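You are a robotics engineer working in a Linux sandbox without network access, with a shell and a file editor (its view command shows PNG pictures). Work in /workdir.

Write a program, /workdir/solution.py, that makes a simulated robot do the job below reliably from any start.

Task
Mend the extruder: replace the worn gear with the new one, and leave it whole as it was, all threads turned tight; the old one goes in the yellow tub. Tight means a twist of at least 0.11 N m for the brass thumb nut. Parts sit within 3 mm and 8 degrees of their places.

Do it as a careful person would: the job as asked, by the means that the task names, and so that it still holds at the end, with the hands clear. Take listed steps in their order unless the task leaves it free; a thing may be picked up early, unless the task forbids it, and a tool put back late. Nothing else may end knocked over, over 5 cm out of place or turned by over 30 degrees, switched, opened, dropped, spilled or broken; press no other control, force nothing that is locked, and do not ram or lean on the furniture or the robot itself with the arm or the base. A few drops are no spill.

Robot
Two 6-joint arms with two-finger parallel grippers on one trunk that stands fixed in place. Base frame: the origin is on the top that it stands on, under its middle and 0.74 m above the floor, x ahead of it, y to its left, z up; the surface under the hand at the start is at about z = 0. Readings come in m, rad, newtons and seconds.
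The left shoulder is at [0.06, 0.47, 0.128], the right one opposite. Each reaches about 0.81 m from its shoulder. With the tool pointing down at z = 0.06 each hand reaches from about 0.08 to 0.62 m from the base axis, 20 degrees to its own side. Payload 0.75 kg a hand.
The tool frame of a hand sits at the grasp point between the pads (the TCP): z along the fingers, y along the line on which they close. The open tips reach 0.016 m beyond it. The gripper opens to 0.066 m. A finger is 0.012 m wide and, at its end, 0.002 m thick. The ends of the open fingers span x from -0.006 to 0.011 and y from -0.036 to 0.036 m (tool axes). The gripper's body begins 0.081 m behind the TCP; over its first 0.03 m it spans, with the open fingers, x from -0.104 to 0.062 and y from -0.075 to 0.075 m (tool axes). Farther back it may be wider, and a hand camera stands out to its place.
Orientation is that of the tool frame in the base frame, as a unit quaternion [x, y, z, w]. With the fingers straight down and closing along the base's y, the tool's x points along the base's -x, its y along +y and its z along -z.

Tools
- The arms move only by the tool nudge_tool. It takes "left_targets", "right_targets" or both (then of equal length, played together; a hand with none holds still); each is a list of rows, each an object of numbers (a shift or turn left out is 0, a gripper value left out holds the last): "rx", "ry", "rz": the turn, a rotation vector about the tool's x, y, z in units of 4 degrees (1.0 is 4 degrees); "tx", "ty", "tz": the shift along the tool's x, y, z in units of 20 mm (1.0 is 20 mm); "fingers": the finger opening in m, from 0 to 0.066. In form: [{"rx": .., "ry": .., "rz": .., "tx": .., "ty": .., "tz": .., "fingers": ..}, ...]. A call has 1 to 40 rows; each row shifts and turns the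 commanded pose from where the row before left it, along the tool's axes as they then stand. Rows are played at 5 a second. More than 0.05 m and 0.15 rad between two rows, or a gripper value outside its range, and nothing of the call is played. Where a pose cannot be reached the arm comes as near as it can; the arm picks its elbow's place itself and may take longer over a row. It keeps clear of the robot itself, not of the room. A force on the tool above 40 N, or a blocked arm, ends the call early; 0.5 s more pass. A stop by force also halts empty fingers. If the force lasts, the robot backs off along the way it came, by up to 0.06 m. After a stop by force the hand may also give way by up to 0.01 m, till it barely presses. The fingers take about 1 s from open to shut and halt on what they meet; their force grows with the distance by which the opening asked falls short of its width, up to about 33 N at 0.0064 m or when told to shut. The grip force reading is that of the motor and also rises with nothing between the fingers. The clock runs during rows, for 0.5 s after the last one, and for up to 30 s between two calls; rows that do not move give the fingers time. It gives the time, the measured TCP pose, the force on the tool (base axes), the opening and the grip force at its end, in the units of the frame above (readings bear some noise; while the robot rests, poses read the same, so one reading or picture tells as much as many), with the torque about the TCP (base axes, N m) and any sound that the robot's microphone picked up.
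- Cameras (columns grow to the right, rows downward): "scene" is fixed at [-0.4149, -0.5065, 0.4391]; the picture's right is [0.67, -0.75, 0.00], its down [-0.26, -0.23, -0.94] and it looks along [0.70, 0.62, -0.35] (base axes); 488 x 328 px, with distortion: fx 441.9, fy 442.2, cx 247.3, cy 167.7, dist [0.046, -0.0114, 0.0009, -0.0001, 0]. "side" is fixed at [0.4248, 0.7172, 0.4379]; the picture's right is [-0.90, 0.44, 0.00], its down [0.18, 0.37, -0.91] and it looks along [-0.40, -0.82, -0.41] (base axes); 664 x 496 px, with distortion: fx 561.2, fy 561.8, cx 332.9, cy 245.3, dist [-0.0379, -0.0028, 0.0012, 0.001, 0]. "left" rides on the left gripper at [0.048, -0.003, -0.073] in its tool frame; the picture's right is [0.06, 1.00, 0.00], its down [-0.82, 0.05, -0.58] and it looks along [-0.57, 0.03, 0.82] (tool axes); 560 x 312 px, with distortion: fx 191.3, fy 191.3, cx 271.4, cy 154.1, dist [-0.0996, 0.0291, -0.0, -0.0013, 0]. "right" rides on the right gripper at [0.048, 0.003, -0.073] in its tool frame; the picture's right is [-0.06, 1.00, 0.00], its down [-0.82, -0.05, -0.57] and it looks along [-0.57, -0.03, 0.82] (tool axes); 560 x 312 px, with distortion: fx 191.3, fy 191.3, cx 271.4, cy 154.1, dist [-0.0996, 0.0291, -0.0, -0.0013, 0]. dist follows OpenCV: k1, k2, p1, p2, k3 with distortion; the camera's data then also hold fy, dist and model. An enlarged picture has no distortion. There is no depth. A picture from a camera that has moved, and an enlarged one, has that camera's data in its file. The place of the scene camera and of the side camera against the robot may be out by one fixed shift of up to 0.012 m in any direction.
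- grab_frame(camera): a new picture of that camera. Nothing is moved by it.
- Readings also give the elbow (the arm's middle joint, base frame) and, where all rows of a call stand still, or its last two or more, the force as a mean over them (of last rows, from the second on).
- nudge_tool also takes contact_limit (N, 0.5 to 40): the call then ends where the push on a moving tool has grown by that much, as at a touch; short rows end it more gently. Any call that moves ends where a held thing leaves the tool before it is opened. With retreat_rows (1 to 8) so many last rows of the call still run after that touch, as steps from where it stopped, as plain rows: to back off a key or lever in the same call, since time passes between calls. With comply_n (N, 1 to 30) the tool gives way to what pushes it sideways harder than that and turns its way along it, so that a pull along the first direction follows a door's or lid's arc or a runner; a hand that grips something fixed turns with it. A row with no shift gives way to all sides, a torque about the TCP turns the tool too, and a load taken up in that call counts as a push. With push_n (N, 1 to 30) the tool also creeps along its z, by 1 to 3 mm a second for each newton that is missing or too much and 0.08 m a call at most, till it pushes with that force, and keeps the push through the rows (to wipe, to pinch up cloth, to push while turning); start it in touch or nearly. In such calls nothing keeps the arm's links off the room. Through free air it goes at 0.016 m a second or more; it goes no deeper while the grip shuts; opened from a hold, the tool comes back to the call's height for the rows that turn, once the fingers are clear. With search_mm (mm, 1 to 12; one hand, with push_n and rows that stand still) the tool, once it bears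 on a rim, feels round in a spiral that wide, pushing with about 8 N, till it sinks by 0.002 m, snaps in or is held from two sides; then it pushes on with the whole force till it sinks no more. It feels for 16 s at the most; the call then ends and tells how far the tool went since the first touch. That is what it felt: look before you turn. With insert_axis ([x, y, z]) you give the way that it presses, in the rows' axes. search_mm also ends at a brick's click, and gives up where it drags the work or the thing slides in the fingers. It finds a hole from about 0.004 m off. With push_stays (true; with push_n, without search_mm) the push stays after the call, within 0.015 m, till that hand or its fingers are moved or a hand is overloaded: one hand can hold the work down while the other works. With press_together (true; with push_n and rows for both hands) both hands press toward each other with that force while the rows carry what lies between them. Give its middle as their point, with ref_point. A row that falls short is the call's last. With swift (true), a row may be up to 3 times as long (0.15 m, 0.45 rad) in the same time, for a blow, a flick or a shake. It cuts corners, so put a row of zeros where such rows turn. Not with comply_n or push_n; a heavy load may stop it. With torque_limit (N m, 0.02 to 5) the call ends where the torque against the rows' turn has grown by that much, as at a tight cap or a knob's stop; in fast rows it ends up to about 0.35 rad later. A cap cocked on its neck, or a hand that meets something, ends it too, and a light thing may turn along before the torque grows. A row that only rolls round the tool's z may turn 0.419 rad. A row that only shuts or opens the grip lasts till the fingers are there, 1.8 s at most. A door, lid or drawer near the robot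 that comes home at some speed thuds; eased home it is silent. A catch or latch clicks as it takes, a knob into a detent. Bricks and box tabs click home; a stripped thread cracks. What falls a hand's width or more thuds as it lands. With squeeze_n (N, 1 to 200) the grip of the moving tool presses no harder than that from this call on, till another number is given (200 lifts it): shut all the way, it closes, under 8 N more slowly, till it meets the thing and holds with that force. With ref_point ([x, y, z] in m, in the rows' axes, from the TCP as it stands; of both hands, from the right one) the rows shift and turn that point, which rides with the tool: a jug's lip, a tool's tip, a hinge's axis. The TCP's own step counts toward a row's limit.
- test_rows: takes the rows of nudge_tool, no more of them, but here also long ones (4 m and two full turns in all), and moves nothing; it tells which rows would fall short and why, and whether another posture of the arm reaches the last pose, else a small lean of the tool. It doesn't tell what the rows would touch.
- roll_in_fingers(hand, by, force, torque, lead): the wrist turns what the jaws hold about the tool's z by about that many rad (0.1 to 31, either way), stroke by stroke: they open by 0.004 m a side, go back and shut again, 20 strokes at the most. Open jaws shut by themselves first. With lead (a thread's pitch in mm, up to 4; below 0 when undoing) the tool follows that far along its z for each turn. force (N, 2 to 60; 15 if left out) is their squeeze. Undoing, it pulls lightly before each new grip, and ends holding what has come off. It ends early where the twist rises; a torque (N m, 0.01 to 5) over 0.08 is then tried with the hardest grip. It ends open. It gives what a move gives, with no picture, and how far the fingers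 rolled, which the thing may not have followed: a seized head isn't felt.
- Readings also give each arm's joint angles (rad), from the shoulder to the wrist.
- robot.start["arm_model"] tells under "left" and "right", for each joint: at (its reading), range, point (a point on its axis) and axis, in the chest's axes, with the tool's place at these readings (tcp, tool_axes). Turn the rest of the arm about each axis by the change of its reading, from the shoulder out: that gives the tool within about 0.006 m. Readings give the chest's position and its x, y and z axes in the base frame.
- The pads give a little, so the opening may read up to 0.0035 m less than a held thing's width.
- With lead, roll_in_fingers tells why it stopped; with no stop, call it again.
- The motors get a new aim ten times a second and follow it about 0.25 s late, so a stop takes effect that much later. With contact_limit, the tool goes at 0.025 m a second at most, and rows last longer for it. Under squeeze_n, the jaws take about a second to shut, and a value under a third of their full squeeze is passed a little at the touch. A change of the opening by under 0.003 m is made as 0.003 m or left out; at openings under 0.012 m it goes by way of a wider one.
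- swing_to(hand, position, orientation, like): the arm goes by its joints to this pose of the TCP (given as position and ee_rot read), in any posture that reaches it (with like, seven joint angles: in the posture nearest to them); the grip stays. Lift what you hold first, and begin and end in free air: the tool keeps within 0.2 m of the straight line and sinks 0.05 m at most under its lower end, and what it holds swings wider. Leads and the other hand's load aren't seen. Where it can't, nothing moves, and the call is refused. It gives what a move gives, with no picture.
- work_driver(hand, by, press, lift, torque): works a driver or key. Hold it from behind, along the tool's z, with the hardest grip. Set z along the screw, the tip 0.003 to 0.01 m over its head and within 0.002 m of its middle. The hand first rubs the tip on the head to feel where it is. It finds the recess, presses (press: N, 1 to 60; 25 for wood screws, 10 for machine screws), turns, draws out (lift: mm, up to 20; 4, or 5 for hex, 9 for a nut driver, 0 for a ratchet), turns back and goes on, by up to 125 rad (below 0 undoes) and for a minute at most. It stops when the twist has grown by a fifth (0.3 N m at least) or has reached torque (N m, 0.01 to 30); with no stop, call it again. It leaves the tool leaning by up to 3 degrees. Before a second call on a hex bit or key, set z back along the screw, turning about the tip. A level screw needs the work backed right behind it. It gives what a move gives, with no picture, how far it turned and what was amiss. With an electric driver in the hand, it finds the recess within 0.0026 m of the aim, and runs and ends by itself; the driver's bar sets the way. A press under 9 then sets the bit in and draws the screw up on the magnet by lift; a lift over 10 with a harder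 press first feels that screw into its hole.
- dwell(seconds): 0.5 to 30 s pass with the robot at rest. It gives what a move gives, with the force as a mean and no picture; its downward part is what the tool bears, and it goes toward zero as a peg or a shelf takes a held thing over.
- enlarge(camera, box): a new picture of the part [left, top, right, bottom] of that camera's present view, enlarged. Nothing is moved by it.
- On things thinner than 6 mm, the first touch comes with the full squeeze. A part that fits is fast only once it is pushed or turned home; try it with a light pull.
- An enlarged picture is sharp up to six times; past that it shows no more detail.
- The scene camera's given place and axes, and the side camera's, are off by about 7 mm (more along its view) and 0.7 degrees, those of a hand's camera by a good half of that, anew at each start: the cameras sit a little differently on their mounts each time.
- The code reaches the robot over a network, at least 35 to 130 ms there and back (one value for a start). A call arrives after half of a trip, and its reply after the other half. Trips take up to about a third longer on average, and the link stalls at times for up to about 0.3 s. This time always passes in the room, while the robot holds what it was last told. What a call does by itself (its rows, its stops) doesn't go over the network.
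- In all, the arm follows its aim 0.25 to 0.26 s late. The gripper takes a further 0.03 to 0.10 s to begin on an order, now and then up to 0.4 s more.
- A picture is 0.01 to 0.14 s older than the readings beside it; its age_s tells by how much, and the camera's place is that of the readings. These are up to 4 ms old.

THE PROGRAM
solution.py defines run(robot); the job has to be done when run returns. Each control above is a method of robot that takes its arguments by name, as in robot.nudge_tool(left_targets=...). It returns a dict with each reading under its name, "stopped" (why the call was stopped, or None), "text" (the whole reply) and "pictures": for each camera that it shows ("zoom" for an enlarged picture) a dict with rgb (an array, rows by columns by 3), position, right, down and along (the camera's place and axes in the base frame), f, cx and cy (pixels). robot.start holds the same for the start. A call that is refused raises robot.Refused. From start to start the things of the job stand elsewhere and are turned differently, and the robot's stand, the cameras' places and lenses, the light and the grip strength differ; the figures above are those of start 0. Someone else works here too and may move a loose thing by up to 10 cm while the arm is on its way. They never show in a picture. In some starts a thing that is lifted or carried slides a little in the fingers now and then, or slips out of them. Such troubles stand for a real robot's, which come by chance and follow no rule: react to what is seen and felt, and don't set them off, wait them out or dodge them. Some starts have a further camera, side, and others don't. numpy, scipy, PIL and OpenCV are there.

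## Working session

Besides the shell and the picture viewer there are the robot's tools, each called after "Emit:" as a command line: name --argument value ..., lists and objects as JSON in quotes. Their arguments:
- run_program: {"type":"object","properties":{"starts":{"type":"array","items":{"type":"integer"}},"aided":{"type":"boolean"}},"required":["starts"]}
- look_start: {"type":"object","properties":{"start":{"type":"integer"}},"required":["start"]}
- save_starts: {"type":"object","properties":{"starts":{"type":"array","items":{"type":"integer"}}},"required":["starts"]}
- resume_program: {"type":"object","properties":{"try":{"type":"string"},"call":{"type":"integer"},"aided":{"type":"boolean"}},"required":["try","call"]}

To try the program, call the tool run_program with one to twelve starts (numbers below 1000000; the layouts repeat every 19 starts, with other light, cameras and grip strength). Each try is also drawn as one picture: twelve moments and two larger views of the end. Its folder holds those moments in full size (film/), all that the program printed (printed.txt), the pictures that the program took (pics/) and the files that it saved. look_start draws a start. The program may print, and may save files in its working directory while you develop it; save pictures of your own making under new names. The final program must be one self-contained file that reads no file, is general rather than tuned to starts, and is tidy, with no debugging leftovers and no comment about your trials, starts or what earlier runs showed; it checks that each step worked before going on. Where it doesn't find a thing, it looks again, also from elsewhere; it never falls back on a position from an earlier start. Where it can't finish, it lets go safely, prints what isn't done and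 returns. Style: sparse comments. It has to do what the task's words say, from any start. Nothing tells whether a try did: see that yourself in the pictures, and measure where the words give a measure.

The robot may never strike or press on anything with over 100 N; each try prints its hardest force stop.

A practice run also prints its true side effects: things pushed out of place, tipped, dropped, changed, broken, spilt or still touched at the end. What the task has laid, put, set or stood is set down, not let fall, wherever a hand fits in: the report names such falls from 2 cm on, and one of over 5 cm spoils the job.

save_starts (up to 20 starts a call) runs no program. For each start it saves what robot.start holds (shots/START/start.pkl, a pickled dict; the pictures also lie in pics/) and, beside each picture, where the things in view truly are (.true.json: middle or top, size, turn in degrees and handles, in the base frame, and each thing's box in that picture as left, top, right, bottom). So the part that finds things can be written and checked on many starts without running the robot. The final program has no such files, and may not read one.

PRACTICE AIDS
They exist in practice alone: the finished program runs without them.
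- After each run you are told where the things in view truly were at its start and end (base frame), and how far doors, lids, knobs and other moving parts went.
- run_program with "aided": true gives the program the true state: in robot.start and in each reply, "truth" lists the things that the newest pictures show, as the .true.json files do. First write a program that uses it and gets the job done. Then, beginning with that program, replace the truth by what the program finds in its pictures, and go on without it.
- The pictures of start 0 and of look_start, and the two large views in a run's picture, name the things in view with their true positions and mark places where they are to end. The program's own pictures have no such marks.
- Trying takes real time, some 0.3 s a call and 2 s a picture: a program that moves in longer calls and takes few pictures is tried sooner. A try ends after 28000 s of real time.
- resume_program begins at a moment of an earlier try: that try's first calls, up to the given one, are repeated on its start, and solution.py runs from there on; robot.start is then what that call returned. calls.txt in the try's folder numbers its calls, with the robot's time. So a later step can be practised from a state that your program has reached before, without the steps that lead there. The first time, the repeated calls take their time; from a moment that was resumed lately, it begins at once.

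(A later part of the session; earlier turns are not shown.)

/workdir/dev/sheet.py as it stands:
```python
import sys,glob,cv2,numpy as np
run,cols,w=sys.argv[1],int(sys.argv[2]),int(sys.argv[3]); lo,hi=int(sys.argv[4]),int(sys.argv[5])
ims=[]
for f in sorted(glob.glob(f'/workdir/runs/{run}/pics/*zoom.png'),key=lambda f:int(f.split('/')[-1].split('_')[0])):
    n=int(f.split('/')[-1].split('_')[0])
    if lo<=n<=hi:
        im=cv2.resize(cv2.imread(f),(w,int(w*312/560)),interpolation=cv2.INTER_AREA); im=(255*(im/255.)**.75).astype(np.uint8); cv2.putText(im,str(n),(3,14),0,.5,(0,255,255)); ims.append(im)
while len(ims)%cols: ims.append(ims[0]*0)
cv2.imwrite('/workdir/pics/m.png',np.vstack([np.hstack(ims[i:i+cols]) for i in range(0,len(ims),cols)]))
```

```bash
cd /workdir && sed -n 1,20p solution.py; sed -n 367,836p solution.py
```

```text
"""Replaces the extruder's worn gear. Lengths are in mm, poses are 4 x 4 matrices."""
from contextlib import suppress
from functools import partial

import cv2
import numpy as np
from scipy.spatial.transform import Rotation

ACROSS, UP = np.eye(3)[1:]


class Trouble(Exception):
    """A step could not be done."""


class Lost(Trouble):
    """A part was sought in vain."""


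# ---------------------------------------------------------------- geometry
# ---------------------------------------------------------------- shapes

def finger_edges(width):
    edges = []
    for s in (1, -1):
        y = s * width / 2
        edges += [line((7.25, y, 16.1), (-0.75, y - 0.14 * s, 15.9), (0, -s, 0), DARK, 6),
                  line((8.7, y + 2.94 * s, 13.55), (14.35, y + 15.2 * s, -14.45), (1, 0, 1), DARK, 14),
                  line((-2.43, y + 0.1 * s, 13.55), (-18.4, y + 4.62 * s, -30.45), (0, -s, 0), DARK, 14)]
    return np.vstack(edges)


FINGER_PIECES = [
    [(8.6, -0.4, 16.5), (8.6, 2.4, 16.5), (-2, -0.6, 16.5), (20, 27, -40), (-31, 7.6, -66), (20, 30, -66)],
    [(20, 4, -30), (20, 70, -30), (30, 3, -43), (30, 70, -43), (20, 4, -66), (20, 70, -66)]]


def hull_mask(view, point_sets):
    mask = np.zeros(view.rgb.shape[:2], np.uint8)
    for points in point_sets:
        cv2.fillConvexPoly(mask, cv2.convexHull(view.project(points).round().astype(np.int32)), 1)
    return cv2.dilate(mask, np.ones((7, 7), np.uint8))


def finger_outline(width):
    return [(np.array(piece) + (0, width / 2, 0)) * (1, s, 1) for piece in FINGER_PIECES for s in (1, -1)]


def hand_points(width):
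    """Points round the open fingertips, and round the rest of the hand and its camera's line of sight."""
    fingers = [grid_of((-2 - 0.36 * d, 3, 8 + 0.2 * d), (s * width / 2, s * (width / 2 + 3 + 0.44 * d)), [16 - d])
               for d in (5, 17, 30, 45, 60) for s in (1, -1)]
    rail = grid_of((-35, -16, 3, 22), spread(75, 15), [-65])
    bracket = grid_of((-104, -87, -70, -53), (-25, 0, 25), [-85])
    bracket_end = grid_of([-112], (-28, 0, 28), (-105, -125, -145))
    camera, sight = grid_of((35, 48, 62), (-10, 10), [-66]), np.linspace((44, 0, -60), (28, 0, -20), 4)
    wrist = grid_of((-45, 45), (-45, 0, 45), (-115, -155, -195))
    return joined(*fingers[:4]), joined(*fingers[4:], rail, bracket, bracket_end, camera, sight, wrist)


def joined(*arrays):
    return np.vstack(arrays)


def wall_line(half, z, colour, count):
    """A level line round an upright square block; the colour is that below it."""
    edges = rectangle((0, 0, z), (half, half), colour, (count, count), 6, NEAR)
    edges[:, 6:9] = 0.05 * edges[:, 6:9] + UP
    return edges


STUDS = [(15.5, 15.5), (-15.5, -15.5)]
HOLES = STUDS + [(15.5, -15.5), (-15.5, 15.5)]
STUD_TOP, SHAFT_TOP = 106.0, 66.0


class Model:
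    """What a thing looks like. Its origin is in the middle of its underside.

    The outline serves for searching, in steps of at most `step`; it repeats every `period` degrees (0: round)."""

    def __init__(self, name, half, height, period, step, outline, details=(), boxes=(), rough=0.0, least=25):
        self.name, self.half, self.height, self.period, self.step = name, half, height, period, step
        self.outline, self.edges = outline, joined(outline, *details)
        self.boxes, self.rough, self.least = list(boxes), rough, least

    def corners(self, margin=0.0):
        side = self.half + margin
        return grid_of((-side, side), (-side, side), (0, self.height))

    def box(self, t, margin=0.0):
        return t, self.corners(margin)[0] - margin * UP, self.corners(margin)[-1] + margin * UP


SINK = Model("heat sink", 21, 12, 180, 1.25, joined(
    *[ring((*h, 10.9), 4.52, LIGHT, 12) for h in HOLES], *[ring((*h, 10.8), 2.43, DARK, 12) for h in HOLES],
    *[rectangle((0, 4.87 * i, 11.35), (21.05 if abs(i) < 2 else 10.06, 0.93), LIGHT, (5, 1), 0.75)
      for i in range(-4, 5)]), least=70)
FAN = Model("fan", 21, 10, 90, 4, joined(block((0, 0, 9.05), (20.91, 20.91), -0.3, DARK, (16, 16), 4),
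                                         ring((0, 0, 8.9), 8.07, LIGHT, 24)),
            [ring((0, 0, 8.9), 2.29, BLUE, 12)], least=45)
SINK_BACK = Model("heat sink", 21, 12, 90, 3, joined(rectangle((0, 0, 11.7), (20.8, 20.8), EITHER, (14, 14), 4),
                                                     *[ring((*h, 11.5), 2.4, DARK, 12) for h in HOLES]), least=60)
FAN_BACK = Model("fan", 21, 10, 90, 4, block((0, 0, 9.05), (20.91, 20.91), -0.3, DARK, (16, 16), 4), least=45)
GUARD = Model("guard", 21, 6, 180, 4, block((0, 0, 5.47), (20.85, 20.85), 0.15, GREEN, (16, 16), 4),
              [rectangle((0, 4.98 * i, 6), ((16.8, 15.8, 10.8, 8.8)[abs(i)], 1.41), negative(GREEN), (6, 1), 1)
               for i in range(-3, 4)], least=60)
NUT = Model("thumb nut", 10, 13, 0, 3, joined(ring((0, 0, 12.3), 9.6, BRASS, 96, FAR),
                                              ring((0, 0, 4.2), 9.6, BRASS, 96, NEAR)), rough=0.4, least=40)
WORN = Model("worn gear", 6, 16, 0, 3, joined(ring((0, 0, 15), 6.17, BLUE, 64, FAR),
                                              ring((0, 0, 5.7), 6.17, BLUE, 64, NEAR),
                                              pillar((0, 0), 6.17, (7, 9, 11, 13), BLUE)))
NEW = Model("new gear", 6, 16, 0, 3, joined(ring((0, 0, 16), 5.7, GOLD, 96, FAR),
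                                            ring((0, 0, 0.2), 6.05, GOLD, 48, NEAR),
                                            ring((0, 0, 5.4), 6.05, LIGHT, 32, NEAR),
                                            ring((0, 0, 15.55), 2.8, DARK, 32, FAR),
                                            pillar((0, 0), 6.05, np.arange(1, 16, 2), GOLD)), rough=0.3, least=40)
TUB = Model("yellow tub", 60, 30, 90, 7, block((0, 0, 29), (60, 60), 2, BRASS, (24, 24), 12), rough=1.0, least=35)
DISH = Model("dish", 60, 12, 90, 7, rectangle((0, 0, 11), (60, 60), negative(BRASS), (16, 16), 12), rough=1.0, least=35)

CLAMPS = (26.42, -26.42)
# Its base, the clamps, the motor, the studs, and the lever on either side.
STAND_SOLIDS = [((-65, -50, 0), (65, 50, 12)), ((-31, -14, 0), (31, 14, 31)), ((-21, -21, 0), (21, 21, 70)),
                *[((x - 3, y - 3, 0), (x + 3, y + 3, STUD_TOP)) for x, y in STUDS],
                ((10, -42, 50), (24, 0, 68)), ((-24, 0, 50), (-10, 42, 68))]
STAND_OUTLINE = joined(rectangle((0, 0, 9.1), (65.38, 50.32), SLATE, (30, 24), 4, FAR),
                       *[block((x, 0, 28.6), (4.57, 13.87), 10, RED, (4, 12), 1.5) for x in CLAMPS])
STAND_DETAILS = joined(*[ring((x, 0, 31.1), 0.95, DARK, 6) for x in CLAMPS],
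                       rectangle((0, 0, 48.8), (21.03, 21.03), negative(BLUE), (12, 12), 5, FAR),
                       wall_line(21.03, 41.3, DARK, 12))
POST_DETAILS = joined(*[ring((*s, 69.3), 5.4, EITHER, 16, FAR) for s in STUDS],
                      *[pillar(s, 5.4, (60, 63, 66, 69), EITHER) for s in STUDS])
STUD_DETAILS = joined(*[pillar(s, 1.74, np.arange(74, 93, 2), EITHER) for s in STUDS])


def stand_model(mounted):
    """The stand with the motor and these (model, pose) pairs on it."""
    outline, details = [STAND_OUTLINE], [STAND_DETAILS, STUD_DETAILS]
    boxes = [(np.eye(4), (-20.3, -20.3, 10), (20.3, 20.3, 48.3))]
    boxes += [(shift(*s), (-1.1, -1.1, 70), (1.1, 1.1, STUD_TOP)) for s in STUDS]
    plates = [(model, t) for model, t in mounted if model.period]
    for model, t in plates[-1:] + [m for m in mounted if m[0] is NUT]:
        edges = moved(model.edges[::3 if model is NUT else 1], t)
        first = len(model.outline) if model in (FAN, GUARD) else 0
        outline.append(edges[:first])
        details.append(edges[first:])
        boxes.append((t, (-6.7, -6.7, 4.5), (6.7, 6.7, 12)) if model is NUT else
                     (t, (-20.3, -20.3, 70 - t[2, 3]), (20.3, 20.3, model.height - 1.4)))
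    if not plates:
        details.append(POST_DETAILS)
    return Model("extruder", 66, 111, 180, 7, joined(*outline), details, boxes, least=60)


# ---------------------------------------------------------------- arms

JOINTS = [0, 1, 3, 4, 5, 6]
OPEN, TRUNK = 66.0, 52.0


class Chain:
    """An arm's kinematics."""

    def __init__(self, start, side):
        model = start["arm_model"][side]
        chest = pose(np.array(start["chest axes"]).T, 1000 * np.array(start["chest position"]))
        self.zero = np.array(model["at"])[JOINTS]
        self.limits = np.array(model["range"])[JOINTS] + np.outer((1, 1, 1, 1, 1, 0), (0.08, -0.08))
        self.limits[4, 0] = 0.25
        self.points = apply(chest, 1000 * np.array(model["point"])[JOINTS])
        self.axes = unit(np.array(model["axis"])[JOINTS] @ chest[:3, :3].T)
        self.tool = chest @ pose(np.array(model["tool_axes"]).T, 1000 * np.array(model["tcp"]))
        self.tool[:3, :3] = Rotation.from_matrix(self.tool[:3, :3]).as_matrix()

    def forward(self, q):
        """The tool's pose and Jacobian."""
        t, axes, points = np.eye(4), [], []
        for point, axis, angle in zip(self.points, self.axes, q - self.zero):
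            axes.append(t[:3, :3] @ axis)
            points.append(apply(t, point))
            rot = cv2.Rodrigues(axis * angle)[0]
            t = t @ pose(rot, point - rot @ point)
        t = t @ self.tool
        return t, np.vstack([np.cross(axes, t[:3, 3] - np.array(points)).T, np.transpose(axes)])

    def displace(self, by):
        self.points += by
        self.tool[:3, 3] += by

    def solve(self, target, q):
        """The joint angles near q that give the pose, or None."""
        for _ in range(30):
            t, jacobian = self.forward(q)
            miss = np.r_[target[:3, 3] - t[:3, 3], cv2.Rodrigues(target[:3, :3] @ t[:3, :3].T)[0].ravel()]
            step = np.linalg.lstsq(jacobian, miss, rcond=None)[0]
            q = q + step * min(1, 0.4 / (np.abs(step).max() + 1e-12))
            if np.abs(step).max() < 1e-4:
                return q
        return None


class Arm:
    """One arm. Poses are true ones as far as known; `bias` is what the joint readings lack."""

    def __init__(self, robot, side):
        self.robot, self.side, self.sign = robot, side, 1 if side == "left" else -1
        self.nominal, self.chain = Chain(robot.start, side), Chain(robot.start, side)
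        self.bias = np.zeros(6)
        self.doubt = np.diag([0.008, 0.012, 0.012, 0.04, 0.025, 0.04, 5, 100, 100, 1.0]) ** 2
        self.anchor = None
        self.load = self.held = None
        self.roll_sign = np.sign(self.chain.axes[5] @ self.chain.tool[:3, 2])
        self.sag = np.array([0, -18, -11, 0, 1.5, 0]) / 1000
        self.friction = np.array([5.5, 12, 10.5, 3.5, 2.5, 6]) / 1000
        self.read(robot.start)
        self.lens = View(robot.start["pictures"][side])
        self.eye = inv(self.tool) @ self.lens.pose
        self.hold_here()

    def read(self, reply):
        self.reply = reply
        value = lambda name: np.array(reply[f"{self.side}_{name}"])
        read = pose(Rotation.from_quat(value("ee_rot")).as_matrix(), 1000 * value("position"))
        q = self.nominal.solve(read, value("joint angles")[JOINTS])
        self.q = value("joint angles")[JOINTS] if q is None else q
        self.width = 1000 * float(value("width"))
        self.twist = value("wrist_torque") @ read[:3, 2]

    @property
    def tool(self):
        return self.chain.forward(self.q + self.bias)[0]

    @property
    def roll(self):
        return self.roll_sign * np.degrees(self.q[5])

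    @property
    def lean(self):
        """How far the hand leans forward on the part that it holds, in steps of 15 degrees."""
        return 15 * round(np.degrees(np.arcsin(self.held[0, 2])) / 15) if self.load else 0

    def distance_to(self, point):
        return np.linalg.norm(point[:2] - self.chain.points[0, :2])

    def heading_to(self, point):
        x, y = point[:2] - self.chain.points[0, :2]
        return np.degrees(np.arctan2(y, x))

    def works_at(self, t):
        """Whether the hand can work there, pointing down, from the table to the travelling height."""
        return 170 < self.distance_to(t[:3, 3]) < 548

    def reaches(self, target):
        """Whether the arm takes the pose with its elbow and its wrist well bent."""
        try:
            q = self.joints_for(target)
        except Trouble:
            return False
        wrist = apply(target, (0, 0, -200))
        return q[4] > 0.5 and np.hypot(self.distance_to(wrist), wrist[2] - 128) < 598

    def above(self, t, height):
        """The pose lifted to that height, and drawn in towards the shoulder where the arm is too short for it."""
        top, inward = shift(z=height - t[2, 3]) @ t, unit(self.chain.points[0, :2] - t[:2, 3])
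        return next(filter(self.reaches, (shift(*back * inward) @ top for back in range(0, 61, 10))), top)

    def load_boxes(self):
        return [self.load.model.box(self.tool @ self.held, 1.3)] if self.load else []

    def joints_for(self, target, near=None):
        q = self.chain.solve(target, (self.q if near is None else near) + self.bias)
        if q is not None and near is None:
            q[5] = wrap(q[5], 2 * np.pi)
        if q is None or (q < self.chain.limits[:, 0]).any() or (q > self.chain.limits[:, 1]).any():
            raise Trouble(f"the {self.side} hand can't reach {target[:3, 3].round()}")
        return q - self.bias

    def hold_here(self):
        """Makes the pose that the arm has the commanded one."""
        self.command = self.q + self.sag
        self.aim = self.nominal.forward(self.command)[0]
        like = np.insert(self.q, 2, 0).tolist()
        with suppress(self.robot.Refused):
            self.read(self.robot.swing_to(hand=self.side, position=(self.aim[:3, 3] / 1000).tolist(), like=like,
                                          orientation=Rotation.from_matrix(self.aim[:3, :3]).as_quat().tolist()))

    def rows(self, commands):
        """The rows that lead through these joint commands."""
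        rows = []
        for command in commands:
            way = to_vec(inv(self.aim) @ self.nominal.forward(command)[0])
            swing = np.abs(command - self.command).max()
            count = int(max(np.linalg.norm(way[:3]) / 45, np.linalg.norm(way[3:]) / 0.135, swing / 0.15)) + 1
            for self.command in np.linspace(self.command, command, count + 1)[1:]:
                aim = self.nominal.forward(self.command)[0]
                step = to_vec(inv(self.aim) @ aim) / np.r_[[20] * 3, [np.radians(4)] * 3]
                rows.append(dict(zip(("tx", "ty", "tz", "rx", "ry", "rz"), step.tolist())))
                self.aim = aim
        return rows

    def roll_rows(self, degrees, step=23.5):
        count = int(abs(degrees) / step) + 1
        self.aim = self.aim @ turn(degrees)
        self.command = self.nominal.solve(self.aim, self.command + self.roll_sign * np.radians(degrees) * np.eye(6)[5])
        return [{"rz": degrees / 4 / count}] * count

    def rest_rows(self):
        """Takes the push off the joints, which would else creep on."""
        return self.rows([self.q + self.sag])

    def unwind(self, target):
        """Rolls the wrist first where the way to the target could else lead past its stop."""
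        by = self.roll_sign * np.degrees(self.joints_for(target)[5] - self.q[5])
        if abs(by) > 80 or abs(self.roll) > 125:
            self.send(self.rest_rows() + self.roll_rows(by))

    def send(self, rows):
        """Plays the rows and tells whether all were in reach; a slip or a stop is a trouble."""
        for first in range(0, len(rows), 40):
            self.read(self.robot.nudge_tool(**{f"{self.side}_targets": rows[first:first + 40]}))
            stopped, short = self.reply["stopped"], "out of reach" in self.reply["text"]
            if stopped or short:
                self.hold_here()
            if self.load and (self.width < self.load.width - 4 or "left the tool" in str(stopped)):
                part, self.load = self.load, None
                part.place, part.lost = upright(self.tool @ self.held), True
                raise Trouble(f"the {part.name} has slipped out of the fingers")
            if stopped:
                raise Trouble(f"the {self.side} hand has met something")
            if short:
                return False
        return True

    def learn(self, heading, gain=0.4):
        """Updates how far the joints that have just moved trail their commands."""
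        miss = (self.command - self.q - self.sag - heading * self.friction) * np.abs(heading)
        miss *= gain * min(1, 0.015 / (np.abs(miss).max() + 1e-9))
        share = np.array([0.4, 0.85, 0.85, 0.4, 0.85, 0.4])
        self.sag = self.sag + share * miss
        self.friction = np.clip(self.friction + (1 - share) * miss * heading, 0.001, 0.02)

    def move(self, target, step=25.0, free=True):
        """A straight line to the target, with each joint's command led by its friction."""
        t, path, commands = self.tool, [self.q], []
        twist = Rotation.from_matrix(target[:3, :3] @ t[:3, :3].T).as_rotvec()
        way = target[:3, 3] - t[:3, 3]
        count = int(max(np.linalg.norm(way) / step, np.linalg.norm(twist) / 0.1)) + 1
        for share in np.arange(1, count + 1) / count:
            between = pose(cv2.Rodrigues(share * twist)[0] @ t[:3, :3], t[:3, 3] + share * way)
            path.append(self.joints_for(between, path[-1]))
        for i in range(1, count + 1):
            trend = path[i] - path[max(i - 3, 0)] if step > 10 else path[-1] - path[0]
            heading = np.sign(trend) * (np.abs(trend) > 0.002)
            commands.append(path[i] + self.sag + heading * self.friction)
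        if self.send(self.rows(commands)) and free:
            self.learn(heading * (np.abs(trend) > 0.008))

    def settle(self, target, across, up=2.0):
        """Comes to the pose from above, again and again until it is met; tells whether it was."""
        goal = self.joints_for(target)
        heading = np.sign(goal - self.joints_for(shift(z=10) @ target, goal))
        heading[[0, 3, 5]] = 1
        back = heading * (2 * self.friction + (0.004, 0.011, 0.013, 0.008, 0.01, 0.008))
        for attempt in range(24):
            command = goal + self.sag + heading * self.friction
            if not self.send(self.rows([command - back, command - back, command - back / 2, command])):
                break
            miss = apply(inv(target) @ self.tool, (0, 0, 18)) - (0, 0, 18)
            if np.linalg.norm(miss) > 20:
                raise Trouble(f"the {self.side} hand is held back")
            self.learn(heading, max(1 / (attempt + 2.5), 0.2))
            if max(np.hypot(*miss[:2]) / across, abs(miss[2]) / up) < 1 + attempt / 24:
                return True
        return False

    def descend(self, target):
        """Straight down to the pose, and again until the height is right."""
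        self.move(target, step=4)
        for _ in range(6):
            high = self.tool[2, 3] - target[2, 3]
            if abs(high) < 0.7:
                break
            self.move(shift(z=6) @ target, step=6, free=False)
            self.move(shift(z=-0.4 * np.clip(high, -3, 3)) @ target, step=2, free=False)

    def fingers(self, width):
        self.send(self.rest_rows() + [{"fingers": width / 1000}])

    def picture(self, box=None):
        box = (0, 0, *self.lens.rgb.shape[1::-1]) if box is None else box
        view = View(self.robot.enlarge(camera=self.side, box=[int(b) for b in box])["pictures"]["zoom"])
        view.pose = self.tool @ self.eye
        view.mask = hull_mask(view, [apply(inv(self.eye), p) for p in finger_outline(self.width)])
        return view

    def look(self, points):
        """An enlarged picture that takes in the points."""
        size = np.array(self.lens.rgb.shape[1::-1])
        pixels = np.clip(self.lens.project(apply(inv(self.tool @ self.eye), points)), 0, size)
        half = size * np.clip(0.55 * (np.ptp(pixels, axis=0) / size).max(), 0.085, 0.5)
        centre = np.clip((pixels.min(0) + pixels.max(0)) / 2, half, size - half)
        return self.picture(np.r_[centre - half, centre + half])

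    def level(self, seen):
        """Refines the joints' bias from a sight of the stand, which is upright and on the table."""
        tool, jacobian = self.chain.forward(self.q + self.bias)
        middle = apply(seen, (0, 0, 60))
        here = np.r_[middle[:2], np.radians(yaw_of(seen))]
        if self.anchor is None or np.abs((here - self.anchor) / (12, 12, 0.06)).max() > 1:
            self.anchor, self.doubt[7:], self.doubt[:, 7:] = here, 0, 0
            self.doubt[7:, 7:] = np.diag([100, 100, 1.0]) ** 2
        self.doubt[7:, 7:] += np.diag([0.3, 0.3, 0.003]) ** 2
        slope = np.zeros((6, 10))
        slope[:3, :6] = jacobian[:3] + np.cross(jacobian[3:].T, middle - tool[:3, 3]).T
        slope[3:, :6], slope[2, 6], slope[[0, 1, 5], [7, 8, 9]] = jacobian[3:], 1, -1
        off = self.anchor - here
        miss = np.r_[off[:2], 60 - middle[2], np.cross(seen[:3, 2], UP)[:2], off[2]]
        noise = np.diag([1.5, 1.5, 1.3, 0.006, 0.006, 0.004]) ** 2
        gain = self.doubt @ slope.T @ np.linalg.inv(slope @ self.doubt @ slope.T + noise)
        change = gain @ miss
        self.doubt = self.doubt - gain @ slope @ self.doubt
        self.bias, self.anchor = self.bias + change[:6], self.anchor + change[7:]
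        self.chain.displace(change[6] * UP)
        return self.tool @ inv(tool) @ seen

    def rebase(self, by):
        """Shifts this arm's idea of the room, so that it agrees with the other's."""
        self.chain.displace(np.r_[by, 0])
        self.anchor[:2] += by
        return shift(*by)

    def calibrate(self):
        """Finds the camera's true place from the fingertips at two openings; tells whether they were seen."""
        sets = []
        for width, box in ((26, (205, 85, 345, 163)), (OPEN, (165, 75, 385, 198))):
            self.fingers(width)
            sets.append((self.picture(box), finger_edges(self.width), None))
        guess = inv(self.eye)
        shifts = grid_of(*[spread(11, 1)] * 3)
        offset = shifts[edge_scores(sets[1][0], guess, sets[1][1], shifts, 1.0, None).argmax()]
        fit = Fit(sets, guess @ shift(*offset), (8, 5, 3, 3), (9, 9, 9, 0.4, 0.4, 0.4))
        if fit.share > 0.7:
            self.eye = inv(fit.pose)
        return fit.share > 0.7


# ---------------------------------------------------------------- free places

class Table:
    """A map of where the table top is bare, and of the low things on it."""

    CORNER, CELL, SHAPE = np.array([-200.0, -600.0]), 5.0, (160, 240)

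    def __init__(self):
        cells = self.CORNER + self.CELL * grid_of(*map(np.arange, self.SHAPE))
        self.points = np.c_[cells, np.zeros(len(cells))].reshape(*self.SHAPE, 3)
        self.bare = np.zeros(self.SHAPE, bool)
        self.low = np.zeros(self.SHAPE, bool)

    def add_view(self, view):
        tone = np.log(cv2.GaussianBlur(view.smooth, (0, 0), 1.0) + 4)
        tone[..., :2] -= tone[..., 2:]
        seen = apply(inv(view.pose), self.points)
        pixels = view.project(seen)
        away = np.linalg.norm(self.points[..., :2] - view.pose[:2, 3], axis=-1)
        ok = view.inside(pixels) & (seen[..., 2] > 0) & (away < 680)
        u, v = pixels[ok].round().astype(int).T
        clear = view.mask[v, u] == 0
        ok[ok], tone = clear, tone[v, u][clear]
        usual = tone[away[ok] < 300]
        red, green, light = (tone - np.median(usual[usual[:, 0] > np.percentile(usual[:, 0], 40)], axis=0)).T
        self.bare[ok] |= (red > -0.1) & (red < 0.25) & (np.abs(green - 0.65 * red) < 0.07) & (light > -0.7)

    def box(self, t, half):
        return (np.abs(apply(inv(t), self.points)[..., :2]) < half).all(-1)

    def disc(self, t, radius):
        return np.linalg.norm(self.points[..., :2] - t[:2, 3], axis=-1) < radius

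    def tall(self):
        """Whatever is neither bare table nor known to be low, and the robot's trunk."""
        unknown = cv2.morphologyEx(np.uint8(~self.bare & ~self.low), cv2.MORPH_OPEN, np.ones((3, 3), np.uint8))
        return (unknown > 0) | self.disc(np.eye(4), TRUNK)

    def gaps(self, blocked, points):
        """How far the points are from the blocked cells; below 0 among them."""
        outside, inside = [cv2.distanceTransform(np.uint8(cells), cv2.DIST_L2, 5) for cells in (~blocked, blocked)]
        index = ((points[..., :2] - self.CORNER) / self.CELL).round().astype(int).clip(0, np.array(self.SHAPE) - 1)
        return self.CELL * (outside - inside)[index[..., 0], index[..., 1]]
```

```bash
cd /workdir && ls dev | head -120; ls runs | wc -l; head -5 runs/046_start162/calls.txt | cut -c1-300; ls runs/046_start162/pics | head -12; python3 dev/sheet.py 046_start162 8 240 1 330; python3 -c "
from PIL import Image; print(Image.open('/workdir/pics/m.png').size)"
```

```text
an1.py
an2.py
an3.py
ba.py
base0.py
bundle_all.py
c1.py
cap.py
clean_030.py
clean_035.py
clean_039.py
clean_045.py
diag1.py
diag2.py
drop1.py
drop2.py
ed.py
ev.py
f1.py
f2.pkl
f2.py
f3.pkl
f3.py
f4.py
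f5.py
fallback_026.py
h1.py
h2.py
kin0.py
layouts.pkl
mk.sh
mont.py
o1.py
o2.py
rec.py
rematch.py
s1.py
sheet.py
show.py
st1.pkl
st1.py
st2.py
st3.py
st4.pkl
st4.py
st5.py
sv.py
sv2.py
t1.pkl
t1.py
t2.pkl
t2.py
t3.py
t4.pkl
t4.py
tb.py
tb2.py
tb3.py
tb4.py
tb5.py
tb6.py
tb7.py
te.py
te2.py
tg.py
tm.py
util.py
vis0.py
w1.py
x1.py
x2.py
x3.py
x4.py
x5.py
x6.py
x7.py
x8.py
xb.py
234
1 0.8 s swing_to
2 1.5 s swing_to
3 5.3 s nudge_tool
4 7.2 s nudge_tool
5 11.4 s nudge_tool
000_left.json
000_left.png
000_right.json
000_right.png
000_scene.json
000_scene.png
000_side.json
000_side.png
010_zoom.json
010_zoom.png
012_zoom.json
012_zoom.png
(1920, 1197)
```

View /workdir/pics/m.png

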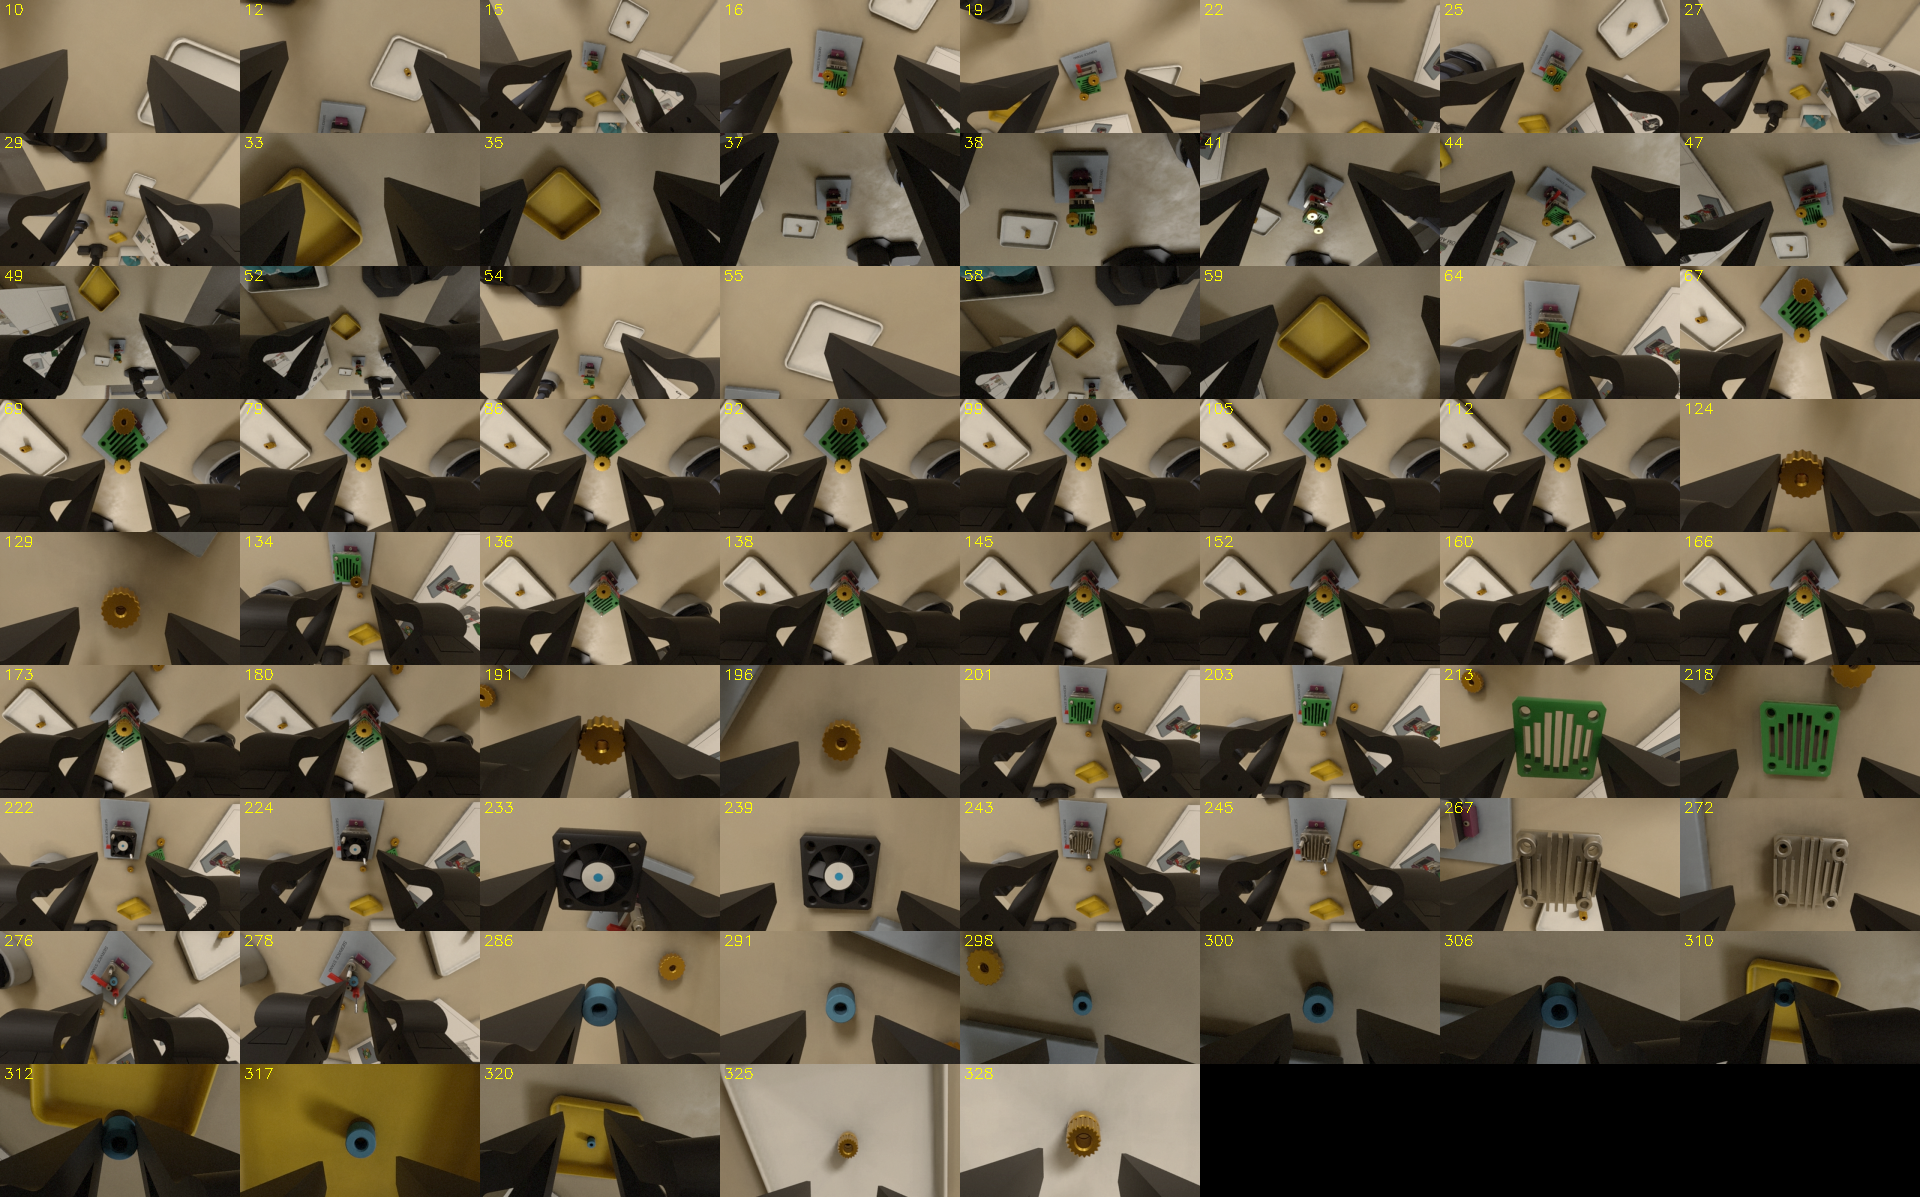

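```bash
cd /workdir && sed -n 243,268p runs/046_start162/calls.txt | tr '\n' ';'; echo; ls runs/046_start162/pics | grep zoom.png | sed 's/_zoom.png//' | tr '\n' ' '; python3 - <<'E'
import cv2,numpy as np,glob
ims=[]
fs=sorted(glob.glob('/workdir/runs/046_start162/pics/*zoom.png'))
for f in fs:
    n=int(f.split('/')[-1][:3])
    if n in (245,276,278) or 336<=n<=385:
        im=cv2.imread(f); im=cv2.resize(im,(640,357)); im=(255*(im/255.)**.75).astype(np.uint8); cv2.putText(im,str(n),(3,14),0,.5,(0,255,255)); ims.append(im)
while len(ims)%3: ims.append(ims[0]*0)
cv2.imwrite('/workdir/pics/m.png',np.vstack([np.hstack(ims[i:i+3]) for i in range(0,len(ims),3)]))
E
```

```text
243 366.7 s nudge_tool;244 368.6 s nudge_tool;245 370.6 s nudge_tool;246 372.0 s nudge_tool;247 372.0 s enlarge;248 374.7 s nudge_tool;249 376.5 s nudge_tool;250 377.6 s nudge_tool;251 378.9 s nudge_tool;252 379.0 s enlarge;253 381.9 s nudge_tool;254 385.6 s nudge_tool;255 387.2 s nudge_tool;256 391.3 s nudge_tool;257 392.9 s nudge_tool;258 392.9 s enlarge;259 394.5 s nudge_tool;260 394.6 s enlarge;261 396.0 s nudge_tool;262 397.3 s nudge_tool;263 398.9 s nudge_tool;264 400.0 s nudge_tool;265 401.4 s nudge_tool;266 401.4 s enlarge;267 404.1 s nudge_tool;268 407.5 s nudge_tool;
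010 012 015 016 019 022 025 027 029 033 035 037 038 041 044 047 049 052 054 055 058 059 064 067 069 079 086 092 099 105 112 124 129 134 136 138 145 152 160 166 173 180 191 196 201 203 213 218 222 224 233 239 243 245 267 272 276 278 286 291 298 300 306 310 312 317 320 325 328 333 336 338 339 353 354 359 361 366 371 373 374 377 379 382 383 388 390 395 399 401 402 405 407 410 411 416 418 424 428 430 431 437 439 442 443 448 450 455 459 461 462 468 470 471 479 480 483 485 487 495 501 510 516 522 536 569 570 576 578 584 587 589 590 600 601 604 606 609 616 622 629 637 643 656 687 688 
```

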